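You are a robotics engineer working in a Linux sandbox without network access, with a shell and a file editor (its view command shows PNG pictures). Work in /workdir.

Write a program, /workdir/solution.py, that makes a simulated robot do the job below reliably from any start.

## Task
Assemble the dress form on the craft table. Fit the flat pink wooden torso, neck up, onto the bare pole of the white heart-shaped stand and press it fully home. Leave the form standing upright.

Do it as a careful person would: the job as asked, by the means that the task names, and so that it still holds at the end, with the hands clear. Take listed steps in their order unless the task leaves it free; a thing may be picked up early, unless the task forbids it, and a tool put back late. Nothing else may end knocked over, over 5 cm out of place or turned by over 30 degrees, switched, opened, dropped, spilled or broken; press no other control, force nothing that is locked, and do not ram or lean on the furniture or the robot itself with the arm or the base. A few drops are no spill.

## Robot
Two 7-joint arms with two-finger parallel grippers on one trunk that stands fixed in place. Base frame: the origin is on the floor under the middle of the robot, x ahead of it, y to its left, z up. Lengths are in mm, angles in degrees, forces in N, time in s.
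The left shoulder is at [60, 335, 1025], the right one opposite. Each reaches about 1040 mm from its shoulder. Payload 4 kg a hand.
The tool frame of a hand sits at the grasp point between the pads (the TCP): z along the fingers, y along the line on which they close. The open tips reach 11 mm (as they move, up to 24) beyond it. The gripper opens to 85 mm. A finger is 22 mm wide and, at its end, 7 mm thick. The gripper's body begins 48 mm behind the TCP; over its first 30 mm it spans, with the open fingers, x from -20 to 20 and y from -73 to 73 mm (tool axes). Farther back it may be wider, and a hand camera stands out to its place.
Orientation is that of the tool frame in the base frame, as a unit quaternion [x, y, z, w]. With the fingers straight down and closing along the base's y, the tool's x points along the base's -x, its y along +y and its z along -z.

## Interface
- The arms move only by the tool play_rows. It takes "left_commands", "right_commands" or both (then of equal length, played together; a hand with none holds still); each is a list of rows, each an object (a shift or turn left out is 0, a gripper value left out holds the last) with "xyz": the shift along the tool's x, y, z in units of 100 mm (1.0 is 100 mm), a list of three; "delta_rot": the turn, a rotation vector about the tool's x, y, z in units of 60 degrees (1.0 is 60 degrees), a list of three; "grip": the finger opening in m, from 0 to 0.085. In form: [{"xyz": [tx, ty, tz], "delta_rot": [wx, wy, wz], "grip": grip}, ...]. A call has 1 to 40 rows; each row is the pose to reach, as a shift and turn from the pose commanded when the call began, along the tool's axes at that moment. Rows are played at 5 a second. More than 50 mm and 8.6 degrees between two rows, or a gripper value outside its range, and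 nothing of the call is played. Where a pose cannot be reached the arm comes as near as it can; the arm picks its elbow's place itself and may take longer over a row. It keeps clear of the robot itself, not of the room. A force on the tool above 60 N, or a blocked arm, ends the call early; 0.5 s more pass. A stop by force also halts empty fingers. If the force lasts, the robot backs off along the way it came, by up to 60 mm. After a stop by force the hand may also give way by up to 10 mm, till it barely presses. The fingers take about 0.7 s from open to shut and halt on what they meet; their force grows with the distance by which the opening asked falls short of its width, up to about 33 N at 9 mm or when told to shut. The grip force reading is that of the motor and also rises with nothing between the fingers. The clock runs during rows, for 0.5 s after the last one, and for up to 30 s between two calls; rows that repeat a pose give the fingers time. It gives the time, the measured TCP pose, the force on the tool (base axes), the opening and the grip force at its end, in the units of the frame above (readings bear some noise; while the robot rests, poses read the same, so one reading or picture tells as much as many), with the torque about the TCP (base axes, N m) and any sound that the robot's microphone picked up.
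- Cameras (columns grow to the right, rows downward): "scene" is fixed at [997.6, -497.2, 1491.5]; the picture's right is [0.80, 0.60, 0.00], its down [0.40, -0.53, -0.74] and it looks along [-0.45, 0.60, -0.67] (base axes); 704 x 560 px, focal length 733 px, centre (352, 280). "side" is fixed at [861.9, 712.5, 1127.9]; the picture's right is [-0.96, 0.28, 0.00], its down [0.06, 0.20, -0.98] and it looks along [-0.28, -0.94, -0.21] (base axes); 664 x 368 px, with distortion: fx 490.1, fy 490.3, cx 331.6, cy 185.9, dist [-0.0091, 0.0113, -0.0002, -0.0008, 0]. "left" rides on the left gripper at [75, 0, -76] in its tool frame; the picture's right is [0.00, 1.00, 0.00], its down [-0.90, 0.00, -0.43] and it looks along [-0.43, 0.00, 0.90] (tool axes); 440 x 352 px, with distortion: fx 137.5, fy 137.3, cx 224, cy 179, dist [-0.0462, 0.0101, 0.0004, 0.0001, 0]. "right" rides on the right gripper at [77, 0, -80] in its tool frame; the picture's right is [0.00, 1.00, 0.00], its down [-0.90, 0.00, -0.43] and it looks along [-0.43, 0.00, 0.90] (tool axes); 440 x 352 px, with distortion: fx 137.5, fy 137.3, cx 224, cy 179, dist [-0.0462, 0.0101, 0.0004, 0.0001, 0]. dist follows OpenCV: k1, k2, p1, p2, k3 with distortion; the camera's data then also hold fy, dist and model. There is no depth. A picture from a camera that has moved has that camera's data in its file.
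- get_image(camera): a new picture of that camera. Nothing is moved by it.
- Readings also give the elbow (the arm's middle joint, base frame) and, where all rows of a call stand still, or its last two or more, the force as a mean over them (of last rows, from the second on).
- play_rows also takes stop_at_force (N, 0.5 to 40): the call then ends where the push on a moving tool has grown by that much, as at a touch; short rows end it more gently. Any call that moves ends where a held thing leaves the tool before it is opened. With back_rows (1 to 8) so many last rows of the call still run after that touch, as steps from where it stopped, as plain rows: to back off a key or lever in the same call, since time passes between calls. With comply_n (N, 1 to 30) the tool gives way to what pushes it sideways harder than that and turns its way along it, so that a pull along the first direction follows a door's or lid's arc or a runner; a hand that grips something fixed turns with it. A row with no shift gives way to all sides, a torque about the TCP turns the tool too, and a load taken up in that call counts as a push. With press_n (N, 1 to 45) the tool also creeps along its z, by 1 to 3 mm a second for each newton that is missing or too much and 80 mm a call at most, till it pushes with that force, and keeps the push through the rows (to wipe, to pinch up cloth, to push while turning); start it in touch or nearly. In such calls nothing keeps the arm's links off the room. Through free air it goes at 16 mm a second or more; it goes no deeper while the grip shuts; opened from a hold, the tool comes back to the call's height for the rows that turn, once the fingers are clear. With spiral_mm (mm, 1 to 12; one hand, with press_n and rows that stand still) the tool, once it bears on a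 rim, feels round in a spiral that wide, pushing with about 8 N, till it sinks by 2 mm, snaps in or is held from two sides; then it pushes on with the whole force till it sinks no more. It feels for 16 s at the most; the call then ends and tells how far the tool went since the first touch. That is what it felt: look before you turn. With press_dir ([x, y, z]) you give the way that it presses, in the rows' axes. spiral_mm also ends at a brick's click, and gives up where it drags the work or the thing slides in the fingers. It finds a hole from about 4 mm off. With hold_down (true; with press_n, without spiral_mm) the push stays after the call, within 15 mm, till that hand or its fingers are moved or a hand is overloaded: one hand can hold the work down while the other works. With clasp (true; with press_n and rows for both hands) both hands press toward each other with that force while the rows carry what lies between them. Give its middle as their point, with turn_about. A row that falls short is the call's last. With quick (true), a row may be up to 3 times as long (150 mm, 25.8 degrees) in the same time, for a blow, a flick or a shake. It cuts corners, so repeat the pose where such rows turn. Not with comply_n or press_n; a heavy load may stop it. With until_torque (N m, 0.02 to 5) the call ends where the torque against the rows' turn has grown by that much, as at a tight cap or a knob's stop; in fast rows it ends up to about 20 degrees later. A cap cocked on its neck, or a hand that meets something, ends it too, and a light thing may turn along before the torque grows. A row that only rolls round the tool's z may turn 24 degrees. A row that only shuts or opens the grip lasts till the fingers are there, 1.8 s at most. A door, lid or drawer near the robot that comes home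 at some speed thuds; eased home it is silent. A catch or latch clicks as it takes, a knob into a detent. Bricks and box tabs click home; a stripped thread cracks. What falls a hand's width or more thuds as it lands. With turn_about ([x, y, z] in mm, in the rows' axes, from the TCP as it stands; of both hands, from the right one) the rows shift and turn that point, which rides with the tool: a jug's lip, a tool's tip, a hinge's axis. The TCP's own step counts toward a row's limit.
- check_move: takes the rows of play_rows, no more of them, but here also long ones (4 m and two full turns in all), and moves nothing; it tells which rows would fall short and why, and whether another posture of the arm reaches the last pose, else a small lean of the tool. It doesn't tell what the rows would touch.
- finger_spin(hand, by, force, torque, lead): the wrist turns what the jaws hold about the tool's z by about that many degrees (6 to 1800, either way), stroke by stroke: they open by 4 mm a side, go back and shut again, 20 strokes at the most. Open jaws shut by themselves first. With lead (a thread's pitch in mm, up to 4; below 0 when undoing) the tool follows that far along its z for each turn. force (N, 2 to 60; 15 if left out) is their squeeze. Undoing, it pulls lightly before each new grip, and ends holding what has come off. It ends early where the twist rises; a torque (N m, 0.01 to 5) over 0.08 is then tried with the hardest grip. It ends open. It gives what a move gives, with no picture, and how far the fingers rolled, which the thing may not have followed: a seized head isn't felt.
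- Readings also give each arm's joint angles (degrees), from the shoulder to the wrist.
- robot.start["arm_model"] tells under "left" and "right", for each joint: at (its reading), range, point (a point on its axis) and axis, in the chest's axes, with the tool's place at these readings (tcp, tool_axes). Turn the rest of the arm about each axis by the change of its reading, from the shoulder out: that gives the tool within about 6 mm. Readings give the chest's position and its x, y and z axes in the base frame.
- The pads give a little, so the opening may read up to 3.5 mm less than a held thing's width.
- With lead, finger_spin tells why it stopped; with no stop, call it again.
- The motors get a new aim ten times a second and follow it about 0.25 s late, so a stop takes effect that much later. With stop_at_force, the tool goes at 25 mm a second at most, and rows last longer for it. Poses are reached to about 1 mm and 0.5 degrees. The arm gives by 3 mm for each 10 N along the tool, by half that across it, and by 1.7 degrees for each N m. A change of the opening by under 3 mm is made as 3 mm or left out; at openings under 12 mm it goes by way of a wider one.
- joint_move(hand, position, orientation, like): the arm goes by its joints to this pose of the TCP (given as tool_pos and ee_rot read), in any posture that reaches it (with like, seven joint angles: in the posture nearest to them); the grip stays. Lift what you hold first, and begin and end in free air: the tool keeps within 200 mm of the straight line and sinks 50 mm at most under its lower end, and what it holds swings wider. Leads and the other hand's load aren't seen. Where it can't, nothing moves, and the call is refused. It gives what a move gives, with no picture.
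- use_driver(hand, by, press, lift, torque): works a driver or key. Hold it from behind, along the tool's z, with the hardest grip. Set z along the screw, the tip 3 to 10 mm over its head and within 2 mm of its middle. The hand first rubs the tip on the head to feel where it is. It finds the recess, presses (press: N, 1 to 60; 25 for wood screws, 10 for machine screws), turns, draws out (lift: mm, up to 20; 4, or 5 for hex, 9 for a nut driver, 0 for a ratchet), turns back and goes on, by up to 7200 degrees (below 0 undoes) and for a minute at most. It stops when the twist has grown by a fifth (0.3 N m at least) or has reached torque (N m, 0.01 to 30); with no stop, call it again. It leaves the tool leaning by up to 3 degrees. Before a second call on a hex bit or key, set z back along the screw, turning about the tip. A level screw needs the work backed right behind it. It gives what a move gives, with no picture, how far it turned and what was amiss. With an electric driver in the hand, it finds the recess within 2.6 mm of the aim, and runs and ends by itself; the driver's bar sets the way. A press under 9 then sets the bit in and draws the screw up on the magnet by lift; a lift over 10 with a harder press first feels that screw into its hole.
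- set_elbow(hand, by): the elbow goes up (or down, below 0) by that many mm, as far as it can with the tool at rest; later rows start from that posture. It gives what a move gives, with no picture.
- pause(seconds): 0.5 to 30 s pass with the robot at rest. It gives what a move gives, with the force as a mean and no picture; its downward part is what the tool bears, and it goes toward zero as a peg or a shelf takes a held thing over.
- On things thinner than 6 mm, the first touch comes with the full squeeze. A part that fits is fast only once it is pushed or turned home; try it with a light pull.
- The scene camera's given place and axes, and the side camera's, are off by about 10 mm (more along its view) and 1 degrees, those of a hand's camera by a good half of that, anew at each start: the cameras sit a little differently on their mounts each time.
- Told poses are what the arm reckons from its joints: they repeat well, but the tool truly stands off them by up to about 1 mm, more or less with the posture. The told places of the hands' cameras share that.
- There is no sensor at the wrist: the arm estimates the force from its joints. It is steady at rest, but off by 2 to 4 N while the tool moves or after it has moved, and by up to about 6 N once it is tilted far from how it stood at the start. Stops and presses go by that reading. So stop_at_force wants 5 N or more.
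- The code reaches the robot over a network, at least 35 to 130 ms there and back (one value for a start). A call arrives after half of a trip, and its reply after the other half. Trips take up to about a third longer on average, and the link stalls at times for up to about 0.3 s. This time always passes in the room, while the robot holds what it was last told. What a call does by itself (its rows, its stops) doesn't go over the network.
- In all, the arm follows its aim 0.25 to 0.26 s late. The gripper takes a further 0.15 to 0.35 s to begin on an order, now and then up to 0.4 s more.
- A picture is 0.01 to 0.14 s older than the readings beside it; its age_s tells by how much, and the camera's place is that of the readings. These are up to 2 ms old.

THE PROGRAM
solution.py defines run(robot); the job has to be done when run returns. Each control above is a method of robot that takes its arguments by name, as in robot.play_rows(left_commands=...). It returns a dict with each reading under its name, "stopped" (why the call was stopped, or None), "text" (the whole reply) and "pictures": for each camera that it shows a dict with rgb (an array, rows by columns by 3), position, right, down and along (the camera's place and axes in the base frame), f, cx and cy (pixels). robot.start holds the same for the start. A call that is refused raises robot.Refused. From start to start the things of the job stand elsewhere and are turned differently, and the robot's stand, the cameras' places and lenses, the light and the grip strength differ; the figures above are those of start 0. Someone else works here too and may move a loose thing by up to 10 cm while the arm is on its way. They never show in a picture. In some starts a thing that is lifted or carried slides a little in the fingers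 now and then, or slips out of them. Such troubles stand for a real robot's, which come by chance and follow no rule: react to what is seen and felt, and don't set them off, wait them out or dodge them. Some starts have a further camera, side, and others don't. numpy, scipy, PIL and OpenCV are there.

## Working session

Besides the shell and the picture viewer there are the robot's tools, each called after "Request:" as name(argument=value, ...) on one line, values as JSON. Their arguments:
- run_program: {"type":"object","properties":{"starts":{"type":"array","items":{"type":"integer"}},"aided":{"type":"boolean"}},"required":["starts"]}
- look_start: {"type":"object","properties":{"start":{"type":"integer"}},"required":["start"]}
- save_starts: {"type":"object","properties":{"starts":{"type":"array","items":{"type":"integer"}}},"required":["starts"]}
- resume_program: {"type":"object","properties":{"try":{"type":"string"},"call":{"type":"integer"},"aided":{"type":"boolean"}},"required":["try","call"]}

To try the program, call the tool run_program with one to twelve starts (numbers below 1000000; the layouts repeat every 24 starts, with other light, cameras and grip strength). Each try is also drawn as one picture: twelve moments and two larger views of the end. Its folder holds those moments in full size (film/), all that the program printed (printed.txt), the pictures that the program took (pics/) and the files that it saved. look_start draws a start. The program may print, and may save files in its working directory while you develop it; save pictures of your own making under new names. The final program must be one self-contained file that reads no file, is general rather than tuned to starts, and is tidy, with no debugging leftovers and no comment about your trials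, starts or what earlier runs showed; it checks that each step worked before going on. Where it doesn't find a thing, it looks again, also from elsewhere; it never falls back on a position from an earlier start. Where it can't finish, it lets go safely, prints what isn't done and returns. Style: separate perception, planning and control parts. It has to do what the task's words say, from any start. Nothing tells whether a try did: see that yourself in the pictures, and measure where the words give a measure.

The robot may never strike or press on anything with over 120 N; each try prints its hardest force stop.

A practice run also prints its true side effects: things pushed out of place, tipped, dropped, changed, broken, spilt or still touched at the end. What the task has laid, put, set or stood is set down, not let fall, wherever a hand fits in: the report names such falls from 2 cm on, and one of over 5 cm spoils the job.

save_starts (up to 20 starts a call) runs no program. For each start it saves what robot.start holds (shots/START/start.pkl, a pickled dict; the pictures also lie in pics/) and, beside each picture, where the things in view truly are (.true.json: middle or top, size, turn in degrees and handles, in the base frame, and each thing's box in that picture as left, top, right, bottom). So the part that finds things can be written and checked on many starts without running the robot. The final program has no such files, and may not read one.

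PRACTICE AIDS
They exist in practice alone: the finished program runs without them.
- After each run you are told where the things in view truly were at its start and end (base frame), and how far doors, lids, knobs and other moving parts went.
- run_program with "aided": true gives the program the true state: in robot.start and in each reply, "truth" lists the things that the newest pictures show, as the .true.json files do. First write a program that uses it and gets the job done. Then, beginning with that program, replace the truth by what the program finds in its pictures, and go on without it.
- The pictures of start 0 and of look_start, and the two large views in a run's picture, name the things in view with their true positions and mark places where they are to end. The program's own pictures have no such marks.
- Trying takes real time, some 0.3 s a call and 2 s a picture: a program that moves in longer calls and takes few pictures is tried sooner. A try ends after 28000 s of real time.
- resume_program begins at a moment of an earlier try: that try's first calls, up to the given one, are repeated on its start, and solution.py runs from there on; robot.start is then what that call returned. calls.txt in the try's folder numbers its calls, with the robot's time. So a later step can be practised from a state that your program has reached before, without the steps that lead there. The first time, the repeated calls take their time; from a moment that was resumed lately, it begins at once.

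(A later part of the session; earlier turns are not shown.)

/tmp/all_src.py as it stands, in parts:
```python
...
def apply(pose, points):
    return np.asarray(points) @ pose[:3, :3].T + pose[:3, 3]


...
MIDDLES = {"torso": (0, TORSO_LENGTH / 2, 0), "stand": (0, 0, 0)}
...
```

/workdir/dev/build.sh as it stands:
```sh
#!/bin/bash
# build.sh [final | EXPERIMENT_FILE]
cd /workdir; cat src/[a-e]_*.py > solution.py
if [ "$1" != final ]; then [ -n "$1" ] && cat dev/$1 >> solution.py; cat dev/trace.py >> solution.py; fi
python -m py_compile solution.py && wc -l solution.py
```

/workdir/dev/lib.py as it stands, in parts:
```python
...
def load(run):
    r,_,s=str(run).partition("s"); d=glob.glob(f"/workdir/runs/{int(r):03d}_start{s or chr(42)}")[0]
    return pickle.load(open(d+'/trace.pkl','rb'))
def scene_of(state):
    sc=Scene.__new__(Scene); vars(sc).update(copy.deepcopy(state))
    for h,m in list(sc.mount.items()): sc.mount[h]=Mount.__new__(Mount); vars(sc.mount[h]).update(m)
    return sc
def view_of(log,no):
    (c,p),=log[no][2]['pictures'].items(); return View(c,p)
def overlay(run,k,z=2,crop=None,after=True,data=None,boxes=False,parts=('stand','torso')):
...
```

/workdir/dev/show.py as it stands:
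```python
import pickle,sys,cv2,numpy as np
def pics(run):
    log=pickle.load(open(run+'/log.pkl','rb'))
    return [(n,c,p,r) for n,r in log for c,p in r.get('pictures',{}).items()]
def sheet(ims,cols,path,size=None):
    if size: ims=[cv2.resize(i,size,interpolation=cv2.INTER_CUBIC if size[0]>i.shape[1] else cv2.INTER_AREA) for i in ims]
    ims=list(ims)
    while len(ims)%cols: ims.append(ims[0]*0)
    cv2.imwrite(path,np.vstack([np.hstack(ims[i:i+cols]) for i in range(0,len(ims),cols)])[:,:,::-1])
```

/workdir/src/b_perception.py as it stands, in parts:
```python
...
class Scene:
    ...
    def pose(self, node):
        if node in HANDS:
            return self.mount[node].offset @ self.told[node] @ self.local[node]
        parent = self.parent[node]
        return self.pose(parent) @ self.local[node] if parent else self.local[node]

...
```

```bash
cd /workdir; grep -v "spot \|check:" runs/033_start1000/trace.txt | cut -c1-190 | head -90
```

```text
>> fetch [] t0.0
>> survey [] t0.0
   #4 t59.8 play_ left x8 [619.1, 188.3, 946.8] F [-1.7, 2.6, 0.2] gap 85.1 0.1 q [28, 23, 11, 118, -39, -7, 28]  
      fit 0 #5 left stand 0.91 [789.91 -99.39 761.91] yaw -117.5 moved [-1.95 -2.93  1.91 -0.   -0.01  2.48] table table 761.9
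      fit 1 #5 left torso 0.42 [1029.71   -7.51  767.9 ] yaw 78.0 moved [0. 0. 0. 0. 0. 0.] table table 761.9
      fit 2 #5 left torso 0.46 [1010.   -211.66  767.9 ] yaw 0.0 moved [0. 0. 0. 0. 0. 0.] table table 761.9
      fit 3 #5 left torso 0.35 [1044.33 -245.76  767.9 ] yaw -84.0 moved [0. 0. 0. 0. 0. 0.] table table 761.9
      fit 4 #5 left torso 0.66 [1054.72  -85.42  768.04] yaw 87.7 moved [ -7.64 -25.01   0.12   0.02   0.01  -2.26] table table 762.0
      fit 5 #5 left torso 0.42 [ 788.49 -120.29  767.9 ] yaw -168.0 moved [0. 0. 0. 0. 0. 0.] table table 761.9
      fit 6 #5 left torso 0.18 [789.93 -99.38 910.26] yaw -117.5 moved [0. 0. 0. 0. 0. 0.] stand table 761.9
      fit 7 #5 left torso 0.20 [789.93 -99.38 910.26] yaw -97.5 moved [0. 0. 0. 0. 0. 0.] stand table 761.9
      fit 8 #5 left torso 0.22 [789.93 -99.38 910.26] yaw -77.5 moved [0. 0. 0. 0. 0. 0.] stand table 761.9
      fit 9 #5 left torso 0.21 [789.93 -99.38 910.26] yaw -57.5 moved [0. 0. 0. 0. 0. 0.] stand table 761.9
      fit 10 #5 left torso 0.21 [789.93 -99.38 910.26] yaw -37.5 moved [0. 0. 0. 0. 0. 0.] stand table 761.9
      fit 11 #5 left torso 0.15 [789.93 -99.38 910.26] yaw -17.5 moved [0. 0. 0. 0. 0. 0.] stand table 761.9
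      fit 12 #5 left torso 0.17 [789.93 -99.38 910.26] yaw 2.5 moved [0. 0. 0. 0. 0. 0.] stand table 761.9
      fit 13 #5 left torso 0.18 [789.93 -99.38 910.26] yaw 22.5 moved [0. 0. 0. 0. 0. 0.] stand table 761.9
      fit 14 #5 left torso 0.21 [789.93 -99.38 910.26] yaw 42.5 moved [0. 0. 0. 0. 0. 0.] stand table 761.9
   #7 t64.6 play_ right x9 [725.8, -177.2, 1031.9] F [0.0, 0.8, -0.1] gap 85.1 0.1 q [-16, 68, -105, 71, -83, -92, -50]  
      fit 15 #8 right stand 0.93 [779.48 -97.74 762.4 ] yaw -117.9 moved [  3.36 -10.01   0.49   0.01  -0.02  -0.37] table table 762.4
      fit 16 #8 right torso 0.98 [ 788.99 -187.54  768.38] yaw 148.0 moved [-1.87 -0.46 -0.   -0.01 -0.   -2.01] table table 762.4
>> nudge [] t64.6
>> step_aside ['left'] t64.6
>> look_closer ['right', 85.0] t64.6
   #10 t70.7 play_ right x18 [724.4, -193.2, 984.5] F [0.2, 0.4, 2.0] gap 85.1 0.1 q [-29, 70, -95, 99, -67, -70, 48]  
   #11 t73.5 play_ right x11 [723.4, -200.0, 959.6] F [1.1, 1.0, 0.2] gap 85.1 0.0 q [-32, 65, -81, 109, -49, -57, 91]  
      fit 17 #12 right stand 0.90 [ 778.56 -100.71  761.6 ] yaw -117.7 moved [ 2.79  0.67 -0.79 -0.01  0.    0.14] table table 761.6
      fit 18 #12 right torso 0.99 [ 788.56 -190.3   767.48] yaw 147.9 moved [-0.27  0.05 -0.12  0.01 -0.   -0.13] table table 761.5
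   #13 t75.6 play_ right x2 [723.4, -200.0, 959.6] F [1.1, 1.0, 0.2] gap 0.0 18.9 q [-32, 65, -81, 109, -50, -57, 91]  
   #15 t77.5 play_ right x6 [773.2, -192.3, 820.3] F [0.8, 0.6, 0.9] gap 0.0 17.9 q [-27, 83, -71, 101, -30, -55, 87]  
   #16 t81.1 play_ right x14 [773.3, -193.0, 793.7] F [0.9, -0.2, 2.2] gap 0.0 13.0 q [-27, 86, -70, 101, -25, -56, 85]  stopped in row 14 (right hand): the force on the tool changed by as m
   #17 t83.3 play_ right x8 [756.5, -245.6, 793.4] F [2.1, 0.1, 11.2] gap 0.0 12.9 q [-34, 85, -68, 106, -22, -53, 84]  
   #18 t85.5 play_ right x8 [755.2, -245.4, 866.2] F [1.6, 0.2, 0.9] gap 0.0 18.2 q [-35, 74, -71, 107, -34, -50, 86]  
   #20 t87.5 play_ right x7 [591.6, -251.9, 950.4] F [0.7, 0.8, 0.0] gap 85.1 0.0 q [-40, 50, -84, 124, -71, -59, 84]  
      fit 19 #21 right stand 0.95 [ 778.47 -101.06  761.45] yaw -117.5 moved [ 0.35  0.1  -0.04  0.02 -0.01  0.21] table table 761.4
      fit 20 #21 right torso 0.98 [ 773.58 -241.26  767.54] yaw 146.7 moved [ 2.25 -1.01  0.1  -0.   -0.    2.69] table table 761.5
>> fetch [] t87.5
>> survey [] t87.5
   #23 t89.5 play_ left x2 [617.9, 189.1, 949.1] F [-0.7, 2.0, -1.1] gap 85.1 0.0 q [28, 23, 12, 119, -39, -7, 28]  
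      fit 21 #24 left stand 0.86 [ 778.33 -101.11  761.7 ] yaw -117.5 moved [ 0.03 -0.08  0.15 -0.   -0.   -0.02] table table 761.7
      fit 22 #24 left torso 0.95 [ 772.93 -241.19  768.27] yaw 146.7 moved [ 0.5   0.25  0.58  0.01 -0.02  0.  ] table table 762.3
   #26 t91.1 play_ right x3 [622.2, -189.4, 951.9] F [1.0, -0.4, -0.3] gap 85.1 0.1 q [-29, 52, -80, 116, -72, -61, 86]  
      fit 23 #27 right stand 0.92 [ 778.07 -101.19  762.31] yaw -117.6 moved [-0.06  0.03  0.    0.   -0.01 -0.12] table table 762.3
      fit 24 #27 right torso 1.00 [ 772.87 -241.06  768.31] yaw 146.6 moved [ 0.02 -0.04  0.03 -0.   -0.    0.  ] table table 762.3
>> pick ['right'] t91.1
>> step_aside ['left'] t91.1
   #29 t98.0 play_ right x11 [774.9, -237.4, 893.8] F [0.3, 0.7, 0.1] gap 64.4 0.1 q [7, 59, 16, 41, -28, 74, 63]  
      fit 25 #30 right stand 0.95 [ 778.99 -101.08  761.01] yaw -117.6 moved [-0.52  0.76 -1.33  0.01 -0.01  0.07] table table 761.0
      fit 26 #30 right torso 1.00 [ 774.19 -240.83  766.58] yaw 146.7 moved [-0.1  -0.35 -0.41 -0.02  0.    0.03] table table 760.6
   #32 t99.5 play_ right x3 [786.6, -219.8, 823.9] F [-0.6, 1.1, 0.2] gap 64.4 0.0 q [8, 65, 15, 40, -28, 69, 63]  
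      fit 27 #33 right stand 0.96 [ 778.91 -100.97  760.6 ] yaw -117.5 moved [ 0.01 -0.01 -0.04 -0.02  0.    0.04] table table 760.6
      fit 28 #33 right torso 0.99 [ 774.19 -240.63  766.65] yaw 146.7 moved [-0.04 -0.12  0.08  0.01  0.01 -0.01] table table 760.6
   #34 t100.8 play_ right x3 [790.1, -214.8, 799.6] F [0.0, -0.1, -0.2] gap 64.4 0.0 q [8, 67, 15, 40, -28, 67, 63]  
   #35 t103.6 play_ right x11 [791.6, -213.4, 779.9] F [0.5, -1.2, 3.3] gap 64.8 0.9 q [8, 69, 14, 40, -28, 65, 63]  
   #36 t104.6 play_ right x2 [791.5, -211.7, 783.2] F [0.2, 0.4, -1.5] gap 64.4 0.1 q [8, 68, 14, 40, -28, 65, 63]  
   #37 t106.7 play_ right x2 [791.8, -211.9, 783.7] F [-0.1, 0.7, -1.4] gap 47.5 23.3 q [9, 68, 14, 41, -28, 65, 63]  
   #38 t108.1 play_ right x5 [791.9, -212.1, 813.9] F [0.8, -0.5, -1.1] gap 32.4 1.9 q [9, 66, 16, 39, -29, 68, 62]  stopped in row 5 (right hand): the held thing left the tool; the commande
<< SETBACK pick the torso slipped out of the fingers
<< SETBACK fetch the torso slipped out of the fingers
Setback: the torso slipped out of the fingers
>> fetch [] t108.1
>> survey [] t108.1
   #40 t109.2 play_ left x2 [618.4, 189.0, 946.2] F [-0.9, 2.6, 0.9] gap 85.1 0.0 q [27, 23, 11, 119, -39, -7, 28]  
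      fit 29 #41 left stand 0.90 [ 779.38 -101.19  759.76] yaw -117.5 moved [-0.    0.    0.    0.    0.    0.01] table table 759.7
      fit 30 #41 left torso 0.92 [ 776.01 -238.15  765.79] yaw 148.7 moved [-0.93  4.99  0.02  0.02 -0.02 -1.33] table table 759.8
   #43 t114.3 play_ right x18 [756.8, -194.3, 928.3] F [0.1, 0.3, -1.4] gap 85.1 0.0 q [27, 50, 41, 64, -44, 59, -51]  
   #44 t118.3 play_ right x17 [725.4, -177.0, 1029.8] F [0.7, 1.1, -0.3] gap 85.1 0.0 q [48, 45, 70, 74, -54, 60, -154]  
      fit 31 #45 right stand 0.95 [ 779.29 -101.19  759.88] yaw -117.5 moved [ 0.03 -0.09  0.1   0.03 -0.   -0.05] table table 759.9
      fit 32 #45 right torso 1.00 [ 776.22 -238.44  765.88] yaw 148.7 moved [-0.43  0.07 -0.   -0.   -0.    0.08] table table 759.9
>> pick ['right'] t118.3
>> step_aside ['left'] t118.3
   #47 t123.1 play_ right x18 [754.4, -206.8, 955.9] F [0.5, 0.4, 0.1] gap 64.1 0.1 q [24, 48, 39, 60, -41, 64, -37]  
   #48 t127.1 play_ right x17 [777.2, -232.8, 891.1] F [0.2, 0.3, 0.5] gap 64.1 0.0 q [7, 60, 16, 39, -28, 75, 64]  
      fit 33 #49 right stand 0.94 [ 779.32 -101.16  759.79] yaw -117.5 moved [ 0.04 -0.   -0.11 -0.    0.    0.05] table table 759.8
      fit 34 #49 right torso 0.98 [ 776.39 -238.31  765.75] yaw 148.8 moved [-0.   -0.26 -0.02 -0.02  0.01  0.06] table table 759.7
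   #51 t128.5 play_ right x3 [786.9, -217.7, 823.4] F [1.4, -0.1, -0.8] gap 64.1 0.0 q [8, 66, 17, 39, -30, 70, 65]  
      fit 35 #52 right stand 0.94 [ 779.32 -101.14  759.71] yaw -117.4 moved [-0.04 -0.03 -0.02 -0.03  0.01  0.04] table table 759.7
      fit 36 #52 right torso 1.00 [ 776.3  -238.08  765.74] yaw 148.7 moved [ 0.1  -0.06 -0.01 -0.01  0.01 -0.01] table table 759.7
   #53 t129.8 play_ right x3 [791.4, -211.9, 798.6] F [0.8, 0.7, -0.2] gap 64.1 0.2 q [9, 68, 16, 39, -29, 68, 65]  
   #54 t132.9 play_ right x11 [793.0, -209.6, 780.0] F [0.5, -0.3, 1.5] gap 64.1 0.0 q [9, 70, 16, 39, -30, 66, 65]  stopped in row 11 (right hand): the force on the tool changed by as much 
   #55 t133.9 play_ right x2 [792.0, -208.3, 782.9] F [0.6, 0.0, -0.5] gap 64.1 0.0 q [9, 69, 16, 39, -30, 66, 65]  
   #56 t136.0 play_ right x2 [792.2, -208.7, 783.4] F [0.3, 0.0, -0.1] gap 47.5 22.7 q [9, 69, 16, 39, -30, 66, 65]  
   #57 t137.6 play_ right x5 [792.1, -208.8, 813.7] F [0.4, 1.2, -1.6] gap 47.5 22.8 q [9, 67, 16, 38, -29, 69, 64]  
>> pass_over [] t137.6
>> step_aside ['left'] t137.6
   #59 t139.5 play_ right x10 [786.3, -231.2, 844.0] F [0.2, -0.8, -0.5] gap 0.0 2.2 q [12, 61, 22, 47, -29, 64, 43]  stopped in row 5 (right hand): the held thing left the tool; the command
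<< SETBACK pass_over the torso slipped out of the fingers
Setback: the torso slipped out of the fingers
>> fetch [] t139.5
>> survey [] t139.5
```

View /workdir/runs/033_start1000/film.png

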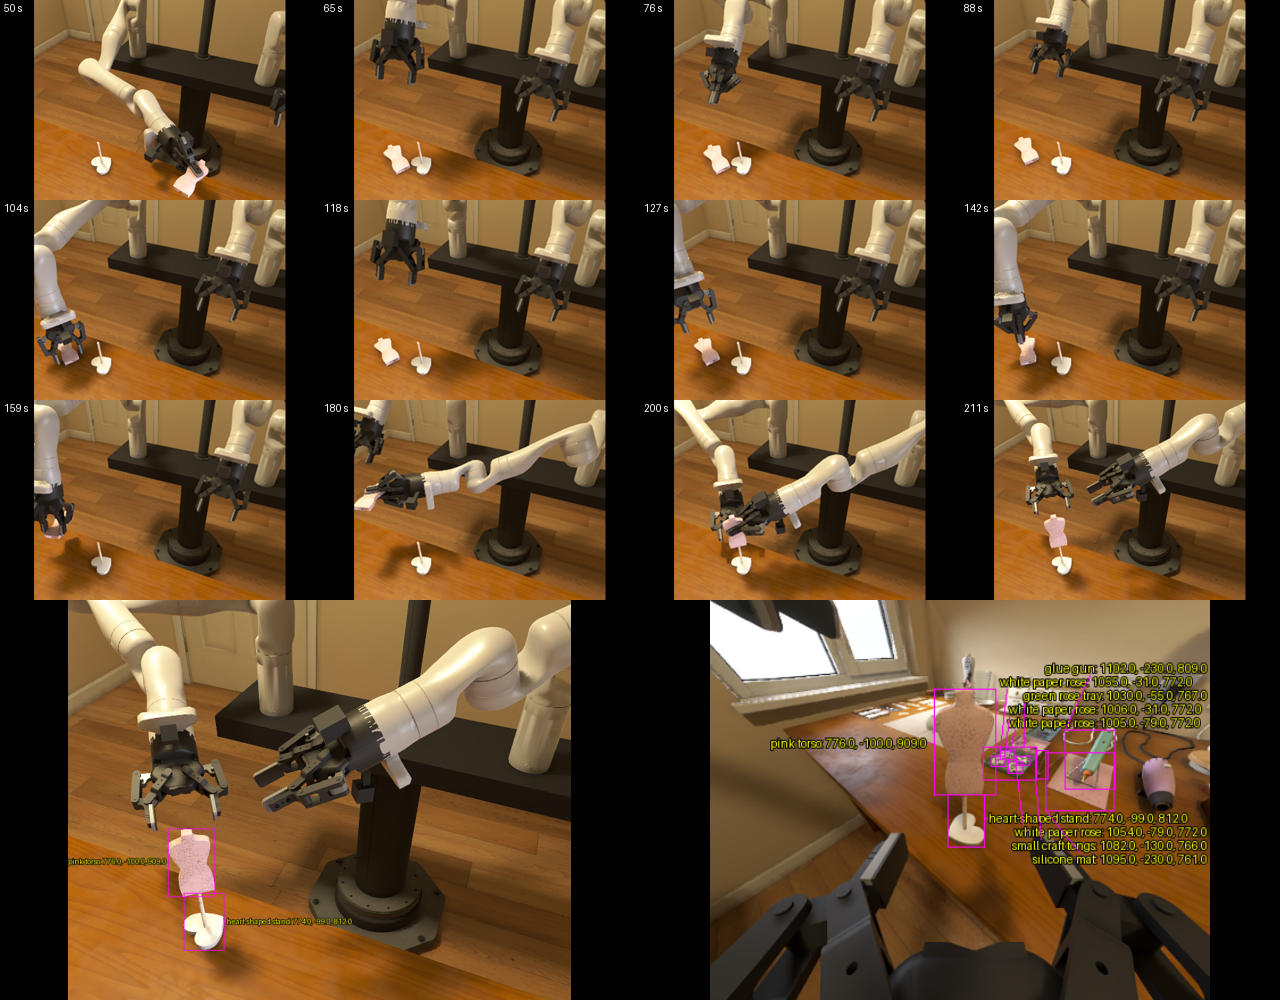

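```bash
cd /workdir; dev/build.sh x_edge.py
```

```text
1667 solution.py
```

Request:
run_program(starts=[0,1,2,3,4,5], aided=true)

```text
start 0: the program ran to its end; ended at 113 s after 86 calls; force stops 0; side effects: none; picture: runs/034_start0/film.png
truly, at the start (base frame, mm): heart-shaped stand middle [904.0, -16.0, 812.0], turned -126.0 degrees
truly, at the end (base frame, mm): heart-shaped stand middle [904.0, -16.0, 812.0], turned -126.0 degrees; pink torso middle [872.0, -91.0, 817.0], turned -165.0 degrees; white paper rose middle [1005.0, -128.0, 772.0], turned -127.0 degrees; white paper rose middle [1006.0, -81.0, 772.0], turned 135.0 degrees; green rose tray middle [1030.0, -105.0, 767.0], turned -90.0 degrees; white paper rose middle [1054.0, -129.0, 772.0], turned -9.0 degrees; white paper rose middle [1055.0, -80.0, 772.0], turned -171.0 degrees; small craft tongs middle [1082.0, -180.0, 766.0], turned 0.0 degrees
truly, parts that move: glue gun trigger turns from 0 (shut) to 20 (open) degrees: -0 at the start, -0 to -0 on the way, -0 at the end; glue gun switch slides from 0 (shut) to 7 (open) mm: -0 at the start, -0 to -0 on the way, -0 at the end; glue stick in the gun slides from 0 (shut) to 52 (open) mm: 0 at the start, 0 to 0 on the way, 0 at the end
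Setback: EXPERIMENT stand it True 870 -92 -75
Setback: EXPERIMENT let go
Setback: the torso is not where it was
Setback: the torso is not where it was
Setback: the torso is not where it was
Setback: the torso is not where it was
Not done: the torso is not pressed home on the stand's pole. misses 0

start 1: the program ran to its end; ended at 167 s after 120 calls; force stops 0; side effects: none; picture: runs/034_start1/film.png
truly, at the start (base frame, mm): heart-shaped stand middle [845.0, -83.0, 812.0], turned 59.0 degrees
truly, at the end (base frame, mm): heart-shaped stand middle [843.0, -81.0, 812.0], turned 59.0 degrees; pink torso middle [841.0, -80.0, 909.0], turned 132.0 degrees; white paper rose middle [1055.0, -79.0, 772.0], turned -127.0 degrees; white paper rose middle [1056.0, -31.0, 772.0], turned 135.0 degrees; green rose tray middle [1080.0, -55.0, 767.0], turned -90.0 degrees; white paper rose middle [1104.0, -79.0, 772.0], turned -9.0 degrees; small craft tongs middle [1132.0, -130.0, 766.0], turned 0.0 degrees; white paper rose middle [1105.0, -31.0, 772.0], turned -171.0 degrees; silicone mat middle [1145.0, -230.0, 761.0], turned -90.0 degrees; glue gun middle [1152.0, -230.0, 809.0], turned 180.0 degrees; glue gun trigger middle [1172.0, -230.0, 795.0], turned to -0.0 degrees (shut 0.0, open 20.0); glue gun switch middle [1194.0, -230.0, 859.0], slid to -0.0 (shut 0.0, open 7.0); pink paper rose middle [1180.0, -80.0, 772.0], turned -136.0 degrees
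truly, parts that move: glue gun trigger turns from 0 (shut) to 20 (open) degrees: -0 at the start, -0 to -0 on the way, -0 at the end; glue gun switch slides from 0 (shut) to 7 (open) mm: -0 at the start, -0 to -0 on the way, -0 at the end; glue stick in the gun slides from 0 (shut) to 52 (open) mm: 0 at the start, 0 to 0 on the way, 0 at the end
Setback: EXPERIMENT stand it False 815 -179 76
Setback: EXPERIMENT let go
Setback: the right hand did not get where it was sent
The dress form is assembled. misses 0

start 2: the program ran to its end; ended at 129 s after 98 calls; force stops 0; side effects: none; picture: runs/034_start2/film.png
truly, at the start (base frame, mm): heart-shaped stand middle [822.0, -244.0, 812.0], turned -95.0 degrees
truly, at the end (base frame, mm): heart-shaped stand middle [898.0, -214.0, 812.0], turned -99.0 degrees; pink torso middle [900.0, -214.0, 909.0], turned 147.0 degrees; white paper rose middle [1005.0, -128.0, 772.0], turned -127.0 degrees; silicone mat middle [1095.0, -280.0, 761.0], turned -90.0 degrees; glue gun middle [1102.0, -280.0, 809.0], turned -180.0 degrees; small craft tongs middle [1082.0, -180.0, 766.0], turned 0.0 degrees; glue gun trigger middle [1123.0, -280.0, 795.0], turned to -0.0 degrees (shut 0.0, open 20.0); white paper rose middle [1054.0, -129.0, 772.0], turned -9.0 degrees; glue gun switch middle [1144.0, -280.0, 859.0], slid to -0.0 (shut 0.0, open 7.0); green rose tray middle [1030.0, -105.0, 767.0], turned -90.0 degrees; white paper rose middle [1006.0, -81.0, 772.0], turned 135.0 degrees; white paper rose middle [1055.0, -80.0, 772.0], turned -171.0 degrees; heat tool middle [1132.0, -415.0, 785.0], turned 180.0 degrees; glue stick in the gun middle [1180.0, -280.0, 851.0], slid to 0.0 (shut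 0.0, open 52.0); heat tool switch middle [1160.0, -415.0, 812.0], slid to 0.0 (shut 0.0, open 7.0); pink paper rose middle [1130.0, -130.0, 772.0], turned -136.0 degrees
truly, parts that move: glue gun trigger turns from 0 (shut) to 20 (open) degrees: -0 at the start, -0 to -0 on the way, -0 at the end; glue gun switch slides from 0 (shut) to 7 (open) mm: -0 at the start, -0 to -0 on the way, -0 at the end; glue stick in the gun slides from 0 (shut) to 52 (open) mm: 0 at the start, 0 to 0 on the way, 0 at the end; heat tool switch slides from 0 (shut) to 7 (open) mm: 0 at the start, 0 to 0 on the way, 0 at the end
Setback: EXPERIMENT stand it False 785 -178 99
Setback: the torso slipped out of the fingers
The dress form is assembled. misses 0

start 3: the program ran to its end; ended at 153 s after 117 calls; force stops 0; side effects: none; picture: runs/034_start3/film.png
truly, at the start (base frame, mm): heart-shaped stand middle [833.0, -148.0, 812.0], turned -3.0 degrees
truly, at the end (base frame, mm): heart-shaped stand middle [803.0, -210.0, 812.0], turned -8.0 degrees; pink torso middle [804.0, -208.0, 909.0], turned -150.0 degrees; white paper rose middle [1056.0, -131.0, 772.0], turned 135.0 degrees; white paper rose middle [1055.0, -179.0, 772.0], turned -127.0 degrees; green rose tray middle [1080.0, -155.0, 767.0], turned -90.0 degrees; white paper rose middle [1105.0, -131.0, 772.0], turned -171.0 degrees; white paper rose middle [1104.0, -179.0, 772.0], turned -9.0 degrees; small craft tongs middle [1132.0, -230.0, 766.0], turned 0.0 degrees
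truly, parts that move: glue gun switch slides from 0 (shut) to 7 (open) mm: -0 at the start, -0 to -0 on the way, -0 at the end; glue gun trigger turns from 0 (shut) to 20 (open) degrees: -0 at the start, -0 to -0 on the way, -0 at the end; glue stick in the gun slides from 0 (shut) to 52 (open) mm: 0 at the start, 0 to 0 on the way, 0 at the end
Setback: EXPERIMENT stand it True 901 151 -53
Setback: EXPERIMENT let go
Setback: the stand is not where it was
The dress form is assembled. misses 1

start 4: the program ran to its end; ended at 188 s after 143 calls; force stops 0; side effects: none; picture: runs/034_start4/film.png
truly, at the start (base frame, mm): heart-shaped stand middle [934.0, -27.0, 812.0], turned -124.0 degrees
truly, at the end (base frame, mm): heart-shaped stand middle [933.0, -25.0, 812.0], turned -124.0 degrees; pink torso middle [934.0, -27.0, 909.0], turned 138.0 degrees; white paper rose middle [1055.0, -129.0, 772.0], turned -127.0 degrees; white paper rose middle [1056.0, -81.0, 772.0], turned 135.0 degrees; green rose tray middle [1080.0, -105.0, 767.0], turned -90.0 degrees; white paper rose middle [1104.0, -129.0, 772.0], turned -9.0 degrees; white paper rose middle [1105.0, -81.0, 772.0], turned -171.0 degrees; small craft tongs middle [1132.0, -180.0, 766.0], turned 0.0 degrees; pink paper rose middle [1180.0, -130.0, 772.0], turned -136.0 degrees; pink paper rose middle [1180.0, -80.0, 772.0], turned 18.0 degrees; silicone mat middle [1145.0, -280.0, 761.0], turned -90.0 degrees; glue gun middle [1152.0, -280.0, 809.0], turned 180.0 degrees; pink rose tray middle [1205.0, -105.0, 767.0], turned -90.0 degrees; glue gun trigger middle [1172.0, -280.0, 795.0], turned to -0.0 degrees (shut 0.0, open 20.0); glue gun switch middle [1194.0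, -280.0, 859.0], slid to -0.0 (shut 0.0, open 7.0); pink paper rose middle [1229.0, -81.0, 772.0], turned -88.0 degrees
truly, parts that move: glue gun trigger turns from 0 (shut) to 20 (open) degrees: -0 at the start, -0 to -0 on the way, -0 at the end; glue gun switch slides from 0 (shut) to 7 (open) mm: -0 at the start, -0 to -0 on the way, -0 at the end; glue stick in the gun slides from 0 (shut) to 52 (open) mm: 0 at the start, 0 to 0 on the way, 0 at the end
Setback: EXPERIMENT stand it False 824 -16 130
Setback: EXPERIMENT let go
The dress form is assembled. misses 0

start 5: the program ran to its end; ended at 200 s after 158 calls; force stops 0; side effects: none; picture: runs/034_start5/film.png
truly, at the start (base frame, mm): heart-shaped stand middle [836.0, 4.0, 812.0], turned -118.0 degrees; pink torso middle [723.0, 80.0, 766.0], turned -90.0 degrees
truly, at the end (base frame, mm): heart-shaped stand middle [853.0, 97.0, 812.0], turned -125.0 degrees; pink torso middle [855.0, 95.0, 909.0], turned 143.0 degrees; white paper rose middle [956.0, -131.0, 772.0], turned 135.0 degrees; white paper rose middle [955.0, -179.0, 772.0], turned -127.0 degrees; green rose tray middle [980.0, -155.0, 767.0], turned -90.0 degrees; white paper rose middle [1005.0, -130.0, 772.0], turned -171.0 degrees; white paper rose middle [1004.0, -179.0, 772.0], turned -9.0 degrees; pink paper rose middle [1080.0, -130.0, 772.0], turned 18.0 degrees; pearl-trimmed dress form middle [1133.0, 111.0, 872.0], turned -102.0 degrees; pink paper rose middle [1080.0, -180.0, 772.0], turned -136.0 degrees; pink rose tray middle [1105.0, -155.0, 767.0], turned -90.0 degrees; pink paper rose middle [1129.0, -131.0, 772.0], turned -88.0 degrees; peach-rose dress form middle [1111.0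, 199.0, 779.0], turned -83.0 degrees; kraft paper sheet middle [1146.0, 190.0, 761.0], its own corners [[936.0, 427.0, 760.0], [935.0, -62.0, 760.0], [1356.0, -62.0, 760.0], [1357.0, 426.0, 760.0]], 100% lying open; silicone mat middle [1045.0, -330.0, 761.0], turned -90.0 degrees; glue gun middle [1052.0, -330.0, 809.0], turned 180.0 degrees
truly, parts that move: glue gun trigger turns from 0 (shut) to 20 (open) degrees: -0 at the start, -0 to -0 on the way, -0 at the end; glue gun switch slides from 0 (shut) to 7 (open) mm: -0 at the start, -0 to -0 on the way, -0 at the end; glue stick in the gun slides from 0 (shut) to 52 (open) mm: 0 at the start, 0 to 0 on the way, 0 at the end
Setback: EXPERIMENT stand it False 769 -178 138
Setback: EXPERIMENT let go
Setback: the torso slipped out of the fingers
Setback: the stand is not where it was
The dress form is assembled. misses 2
```

```bash
cd /workdir; for s in 0 1; do echo == $s; awk '/EXPERIMENT let go/{p=1} p' runs/034_start$s/trace.txt | grep -v "spot \|check:\|torso 0\.[0-5].*moved \[0\. 0\. 0\. 0\|stand 0\.\|truth" | cut -c1-200 | head -38; done; for s in 3 4 5; do echo == $s;  awk '/EXPERIMENT let go/{p=1} p' runs/034_start$s/trace.txt | grep ">> \|SETB" | grep -v step_as| tr '\n' ' ' | cut -c1-900; echo; done
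```

```text
== 0
<< SETBACK fit_torso EXPERIMENT let go
Setback: EXPERIMENT let go
>> fetch [] t67.5
>> survey [] t67.5
   #44 t69.6 play_ left x7 [621.7, 190.8, 953.5] F [-3.9, 2.3, 1.8] gap 85.1 0.1 q [24, 22, 7, 118, -56, -7, 46]  
      fit 15 #45 left torso 0.62 [ 912.64 -135.47  766.1 ] yaw -138.2 moved [ 7.36 -8.86  0.01 -0.    0.    5.79] table table 760.1
      fit 16 #45 left torso 0.60 [1028.03  -72.2   766.1 ] yaw 83.8 moved [ -5.11 -14.95   0.02  -0.     0.    -0.21] table table 760.1
   #47 t73.1 play_ right x8 [727.6, -177.1, 1028.8] F [-1.5, 2.5, 1.0] gap 85.1 0.1 q [-12, 77, -120, 71, -68, -103, -48]  
      fit 33 #48 right torso 0.63 [1001.98 -275.66  766.1 ] yaw 174.7 moved [-13.56  -0.15   0.03  -0.01   0.     0.74] table table 760.1
   #50 t76.4 play_ left x7 [781.5, 150.9, 953.9] F [-4.1, 0.2, -1.1] gap 85.1 0.1 q [39, 44, 39, 86, -59, 19, 37]  
      fit 48 #51 left torso 0.60 [1005.18 -277.65  766.22] yaw -179.4 moved [-0.54 13.31  0.01  0.01 -0.    0.64] table table 760.2
      fit 58 #51 left torso 0.92 [872.97 -92.64 816.58] yaw 14.5 moved [-0.42  0.04 -6.    0.   -5.51  0.01] table table 760.2
   #53 t79.4 play_ right x5 [840.0, -150.7, 1030.7] F [-1.6, 2.4, -1.0] gap 85.1 0.0 q [2, 73, -111, 34, -67, -89, -27]  
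      fit 60 #54 right torso 0.71 [872.23 -92.3  816.65] yaw 13.8 moved [-0.19 -0.   -0.12  0.02 -0.58 -0.01] table table 760.3
>> pick_standing ['right'] t79.4
>> step_aside ['left'] t79.4
>> look_closer ['right', 48.0] t79.4
   #56 t82.3 play_ right x8 [781.5, -115.3, 937.3] F [0.8, 3.6, 1.3] gap 48.1 0.1 q [-19, 96, -102, 100, -28, -74, -67]  
<< SETBACK look_closer the torso is not where it was
<< SETBACK pick_standing the torso is not where it was
<< SETBACK fetch the torso is not where it was
Setback: the torso is not where it was
>> fetch [] t82.3
>> survey [] t82.3
   #59 t85.9 play_ left x7 [621.2, 191.6, 954.3] F [-3.5, 0.8, 0.6] gap 85.1 0.1 q [20, 22, 2, 118, -61, -9, 52]  
      fit 84 #60 left torso 0.92 [872.39 -92.27 816.6 ] yaw 13.8 moved [ 0.05  0.    0.12  0.01 -0.12  0.  ] table table 760.2
   #62 t88.4 play_ right x8 [728.5, -176.8, 1030.0] F [-1.2, 3.8, -0.5] gap 85.1 0.2 q [-14, 74, -114, 70, -74, -98, -48]  
      fit 86 #63 right torso 0.67 [872.18 -92.19 816.66] yaw 13.9 moved [-0.12  0.04 -0.08 -0.03  0.08  0.  ] table table 760.3
>> pick_standing ['right'] t88.4
>> step_aside ['left'] t88.4
>> look_closer ['right', 48.0] t88.4
   #65 t91.3 play_ right x8 [782.1, -114.6, 937.9] F [0.2, 2.9, 3.9] gap 48.1 0.1 q [-20, 94, -101, 100, -28, -73, -68]  
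      fit 88 #66 right torso 0.60 [872.27 -92.08 816.69] yaw 14.0 moved [0. 0. 0. 0. 0. 0.] table table 760.3
<< SETBACK look_closer the torso is not where it was
<< SETBACK pick_standing the torso is not where it was
<< SETBACK fetch the torso is not where it was
Setback: the torso is not where it was
>> fetch [] t91.3
== 1
<< SETBACK fit_torso EXPERIMENT let go
Setback: EXPERIMENT let go
>> fetch [] t69.5
>> survey [] t69.5
   #44 t71.8 play_ left x8 [621.4, 189.6, 948.5] F [-1.8, 0.2, 0.2] gap 85.2 0.1 q [17, 23, -2, 118, -58, -11, 50]  
      fit 18 #45 left torso 0.70 [1076.    -24.81  765.95] yaw -83.5 moved [15.16  8.02  0.04 -0.01  0.01  6.46] table table 760.0
      fit 28 #45 left torso 0.93 [ 811.75 -175.86  785.13] yaw 166.6 moved [ 0.03 -0.65 -6.35  3.67 -0.16  0.01] table table 759.9
   #47 t75.3 play_ right x7 [623.2, -190.0, 949.3] F [0.7, -0.8, 0.8] gap 85.2 0.0 q [-25, 41, -66, 116, -75, -46, 82]  
      fit 30 #48 right torso 0.83 [ 813.24 -177.05  785.36] yaw 166.6 moved [-0.02 -0.57 -0.32  0.16 -0.01  0.04] table table 760.1
>> nudge [] t75.3
>> step_aside ['left'] t75.3
>> look_closer ['right', 85.0] t75.3
   #50 t77.5 play_ right x5 [722.8, -227.3, 978.3] F [-0.5, -2.0, 3.8] gap 85.2 0.1 q [-31, 50, -65, 110, -51, -42, 77]  
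      fit 32 #51 right torso 0.94 [ 813.71 -176.91  785.29] yaw 167.1 moved [ 0.1  -0.44  0.39 -0.12  0.02 -0.  ] table table 760.1
   #52 t79.7 play_ right x2 [722.6, -227.2, 978.0] F [-0.5, -2.1, 3.6] gap 0.0 31.6 q [-31, 50, -65, 110, -51, -42, 77]  
   #54 t81.6 play_ right x6 [773.1, -218.1, 841.5] F [0.3, -0.8, 2.4] gap 0.0 31.6 q [-25, 70, -59, 103, -30, -48, 72]  
   #55 t84.5 play_ right x11 [773.3, -218.1, 816.6] F [0.4, -0.7, 3.0] gap 0.0 31.1 q [-25, 74, -58, 102, -27, -50, 71]  
   #56 t90.3 play_ right x26 [786.9, -160.3, 817.1] F [-0.3, -0.2, 1.3] gap 0.0 31.3 q [-17, 74, -58, 97, -31, -52, 72]  
   #57 t92.5 play_ right x8 [786.8, -159.2, 896.6] F [-0.2, -0.4, 1.9] gap 0.0 31.8 q [-18, 65, -61, 97, -43, -48, 77]  
   #59 t94.4 play_ right x6 [652.0, -143.5, 949.1] F [1.1, -0.7, 1.4] gap 85.2 0.0 q [-19, 47, -67, 109, -76, -51, 86]  
      fit 34 #60 right torso 0.99 [ 819.54 -149.52  766.03] yaw 74.2 moved [ 1.81  0.19 -0.03  0.01  0.    2.15] table table 760.0
>> fetch [] t94.4
>> survey [] t94.4
   #62 t96.4 play_ left x2 [622.4, 190.2, 949.8] F [-0.5, -2.0, 0.3] gap 85.2 0.1 q [17, 23, -1, 118, -59, -10, 50]  
      fit 36 #63 left torso 0.99 [ 819.64 -149.4   766.02] yaw 74.1 moved [ 0.13 -0.11 -0.06  0.01 -0.01 -0.02] table table 760.1
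   #65 t98.0 play_ right x3 [622.7, -188.4, 949.3] F [1.2, 0.2, 2.1] gap 85.2 0.1 q [-26, 44, -69, 116, -74, -49, 82]  
      fit 38 #66 right torso 1.00 [ 819.7  -149.41  766.  ] yaw 74.2 moved [-0.02 -0.13 -0.02 -0.    0.01  0.03] table table 760.0
>> pick ['right'] t98.0
>> step_aside ['left'] t98.0
   #68 t100.7 play_ right x7 [805.8, -144.5, 886.2] F [0.5, 0.5, 1.6] gap 64.1 0.1 q [3, 68, -61, 46, -104, -73, 118]  
      fit 40 #69 right torso 1.00 [ 819.82 -149.58  765.88] yaw 74.1 moved [-0.16 -0.28 -0.17 -0.01  0.   -0.04] table table 760.0
   #71 t102.2 play_ right x3 [834.6, -153.2, 823.1] F [-0.3, -0.1, 0.8] gap 64.1 0.0 q [4, 75, -59, 41, -102, -69, 120]  
      fit 41 #72 right stand 1.00 [844.25 -82.6  760.18] yaw 58.7 moved [-0.02 -0.03  0.06 -0.    0.    0.01] table table 760.0
      fit 42 #72 right torso 1.00 [ 819.95 -149.52  765.9 ] yaw 74.1 moved [ 0.05 -0.09  0.01  0.    0.   -0.  ] table table 760.0
   #73 t103.5 play_ right x3 [844.3, -155.3, 798.3] F [-1.3, -0.6, 2.2] gap 64.1 0.1 q [4, 78, -58, 38, -101, -67, 122]  
   #74 t106.1 play_ right x10 [848.8, -156.7, 780.6] F [-1.9, -0.7, 5.5] gap 64.3 0.7 q [5, 79, -58, 37, -101, -66, 122]  
   #75 t107.1 play_ right x2 [850.1, -157.4, 784.8] F [-0.7, 0.8, 1.4] gap 64.1 0.1 q [5, 79, -58, 36, -101, -66, 123]  
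   #76 t109.2 play_ right x2 [850.1, -157.6, 784.8] F [0.2, 0.8, 1.0] gap 47.5 38.4 q [5, 79, -58, 36, -101, -66, 123]  
== 3
<< SETBACK fit_torso EXPERIMENT let go >> fetch [] t65.3 >> survey [] t65.3 >> pick_standing ['right'] t92.1 >> look_closer ['right', 48.0] t92.1 >> fit_torso [] t103.1 >> present [] t103.1 >> thread [np.float64(33.484614926605694)] t115.4 << SETBACK thread the stand is not where it was << SETBACK fit_torso the stand is not where it was >> fit_torso [] t115.4 >> present [] t115.4 >> thread [np.float64(29.52896483155369)] t127.3 >> press ['right', 20.0] t138.3 >> inspect [] t149.0 >> let_go [] t149.0 >> withdraw [] t149.0 

== 4
<< SETBACK fit_torso EXPERIMENT let go >> fetch [] t65.2 >> survey [] t65.2 >> nudge [] t70.9 >> look_closer ['right', 85.0] t73.0 >> fetch [] t92.3 >> survey [] t92.3 >> nudge [] t96.8 >> look_closer ['right', 85.0] t99.5 >> fetch [] t117.5 >> survey [] t117.5 >> pick ['right'] t120.7 >> pass_over [] t133.5 >> fit_torso [] t148.9 >> present [] t148.9 >> thread [np.float64(-42.382003865610294)] t164.3 >> press ['left', 20.0] t171.9 >> inspect [] t184.1 >> let_go [] t184.1 >> withdraw [] t184.1 

== 5
<< SETBACK fit_torso EXPERIMENT let go >> fetch [] t65.5 >> survey [] t65.5 >> nudge [] t71.4 >> look_closer ['right', 85.0] t71.4 >> fetch [] t92.6 >> survey [] t92.6 >> pick ['right'] t95.8 << SETBACK pick the torso slipped out of the fingers << SETBACK fetch the torso slipped out of the fingers >> fetch [] t109.1 >> survey [] t109.1 >> pick ['right'] t113.9 >> pass_over [] t126.7 >> fit_torso [] t141.8 >> present [] t141.8 >> thread [np.float64(-43.031141903121124)] t157.8 << SETBACK thread the stand is not where it was << SETBACK fit_torso the stand is not where it was >> fit_torso [] t157.8 >> present [] t157.8 >> thread [np.float64(-36.740964425006204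)] t169.7 >> press ['left', 20.0] t185.2 >> inspect [] t195.7 >> let_go [] t195.7 >> withdraw [] t195.7 
```

```bash
cd /workdir; grep -B8 -A3 "SETBACK.*did not get" runs/034_start1/trace.txt | cut -c1-260 | head -16; cd dev; python - <<'E'
from lib import *
d=load('34s0'); ims=[]
ks=[k for k,f in enumerate(d[1]) if f[2]=='torso' and f[4]['parent'].get('torso')=='table' and abs(apply(scene_of(f[4]).pose('torso'),MIDDLES['torso'])[2]-816)<3]
print([(k,d[1][k][0],d[1][k][3]) for k in ks][:20])
for k in (88,86,60): ims.append(overlay('34s0',k,z=3,crop=('torso',MIDDLES['torso'],640,500),data=d))
d=load('34s3')
nos=sorted({f[0] for f in d[1] if f[0]>40})[:6]
for no in nos: ims.append(cv2.resize(view_of(d[0],no).rgb.astype('u1'),(640,500),interpolation=cv2.INTER_CUBIC))
print(nos)
print([(k,f[0],round(f[3] or 0,2)) for k,f in enumerate(d[1]) if f[2]=='torso' and f[4]['parent'].get('torso')=='table' and abs(apply(scene_of(f[4]).pose('torso'),MIDDLES['torso'])[2]-816)<3])
sheet(ims,3,'/tmp/m.png')
E
```

```text
        truth heart [845.0, -83.0, 812.0] 59.0 0
        truth pink  [815.0, -181.0, 853.0] 120.0 91
      fit 45 #83 left torso 0.95 [ 816.09 -181.33  853.4 ] yaw 119.0 moved [-0.06 -0.1   0.76 -0.15 -0.17  0.05] right table 759.9
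   #85 t120.0 play_ left x3 [725.3, -134.1, 852.2] F [1.2, -0.8, -2.7] gap 48.5 0.0 q [4, 91, -55, 87, 22, -62, -40]  
   #86 t122.6 play_ left x10 [797.3, -186.9, 852.6] F [2.6, 0.1, -2.1] gap 48.5 0.1 q [11, 93, -56, 66, 22, -48, -45]  
   #87 t124.2 play_ left x2 [797.2, -186.9, 852.7] F [2.0, -0.3, -1.6] gap 12.0 39.0 q [11, 92, -56, 66, 22, -48, -45]  
   #88 t125.9 play_ right x2 [843.3, -165.4, 872.1] F [0.3, 0.0, 2.0] gap 85.2 0.0 q [-8, 84, -104, 42, -81, -78, 175]  
   #89 t126.7 play_ right x6 [843.2, -165.4, 872.1] F [0.4, -0.1, 1.9] gap 85.2 0.0 q [-8, 85, -104, 42, -81, -78, 175]  
<< SETBACK pass_over the right hand did not get where it was sent
Setback: the right hand did not get where it was sent
>> fit_torso [] t126.7
>> present [] t126.7
[(58, 51, np.float64(0.9246575342465754)), (60, 54, np.float64(0.7125)), (62, 57, np.float64(0.5196078431372549)), (77, 57, np.float64(0.24347826086956523)), (78, 57, np.float64(0.23478260869565218)), (79, 57, np.float64(0.25252525252525254)), (80, 57, np.float64(0.26262626262626265)), (81, 57, np.float64(0.19166666666666668)), (82, 57, np.float64(0.1652892561983471)), (84, 60, np.float64(0.9154929577464789)), (86, 63, np.float64(0.6666666666666666)), (88, 66, np.float64(0.5980392156862745)), (103, 66, np.float64(0.21311475409836064)), (104, 66, np.float64(0.21311475409836064)), (105, 66, np.float64(0.2647058823529412)), (106, 66, np.float64(0.2549019607843137)), (107, 66, np.float64(0.1440677966101695)), (108, 66, np.float64(0.18032786885245902)), (110, 69, np.float64(0.9014084507042254)), (112, 72, np.float64(0.6842105263157895))]
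[45, 48, 51, 54, 57, 60]
[(28, 45, np.float64(0.85)), (29, 45, np.float64(0.85)), (30, 45, np.float64(0.85)), (31, 45, np.float64(0.85)), (32, 45, np.float64(0.85)), (33, 45, np.float64(0.85)), (64, 51, np.float64(0.82)), (65, 51, np.float64(0.82)), (66, 51, np.float64(0.82)), (67, 51, np.float64(0.82)), (68, 51, np.float64(0.82)), (69, 51, np.float64(0.82)), (100, 57, np.float64(0.83)), (101, 57, np.float64(0.83)), (102, 57, np.float64(0.83)), (103, 57, np.float64(0.83)), (104, 57, np.float64(0.81)), (105, 57, np.float64(0.81)), (121, 60, np.float64(0.43)), (122, 60, np.float64(0.46)), (136, 63, np.float64(0.92)), (138, 66, np.float64(0.71)), (140, 69, np.float64(0.91))]
```

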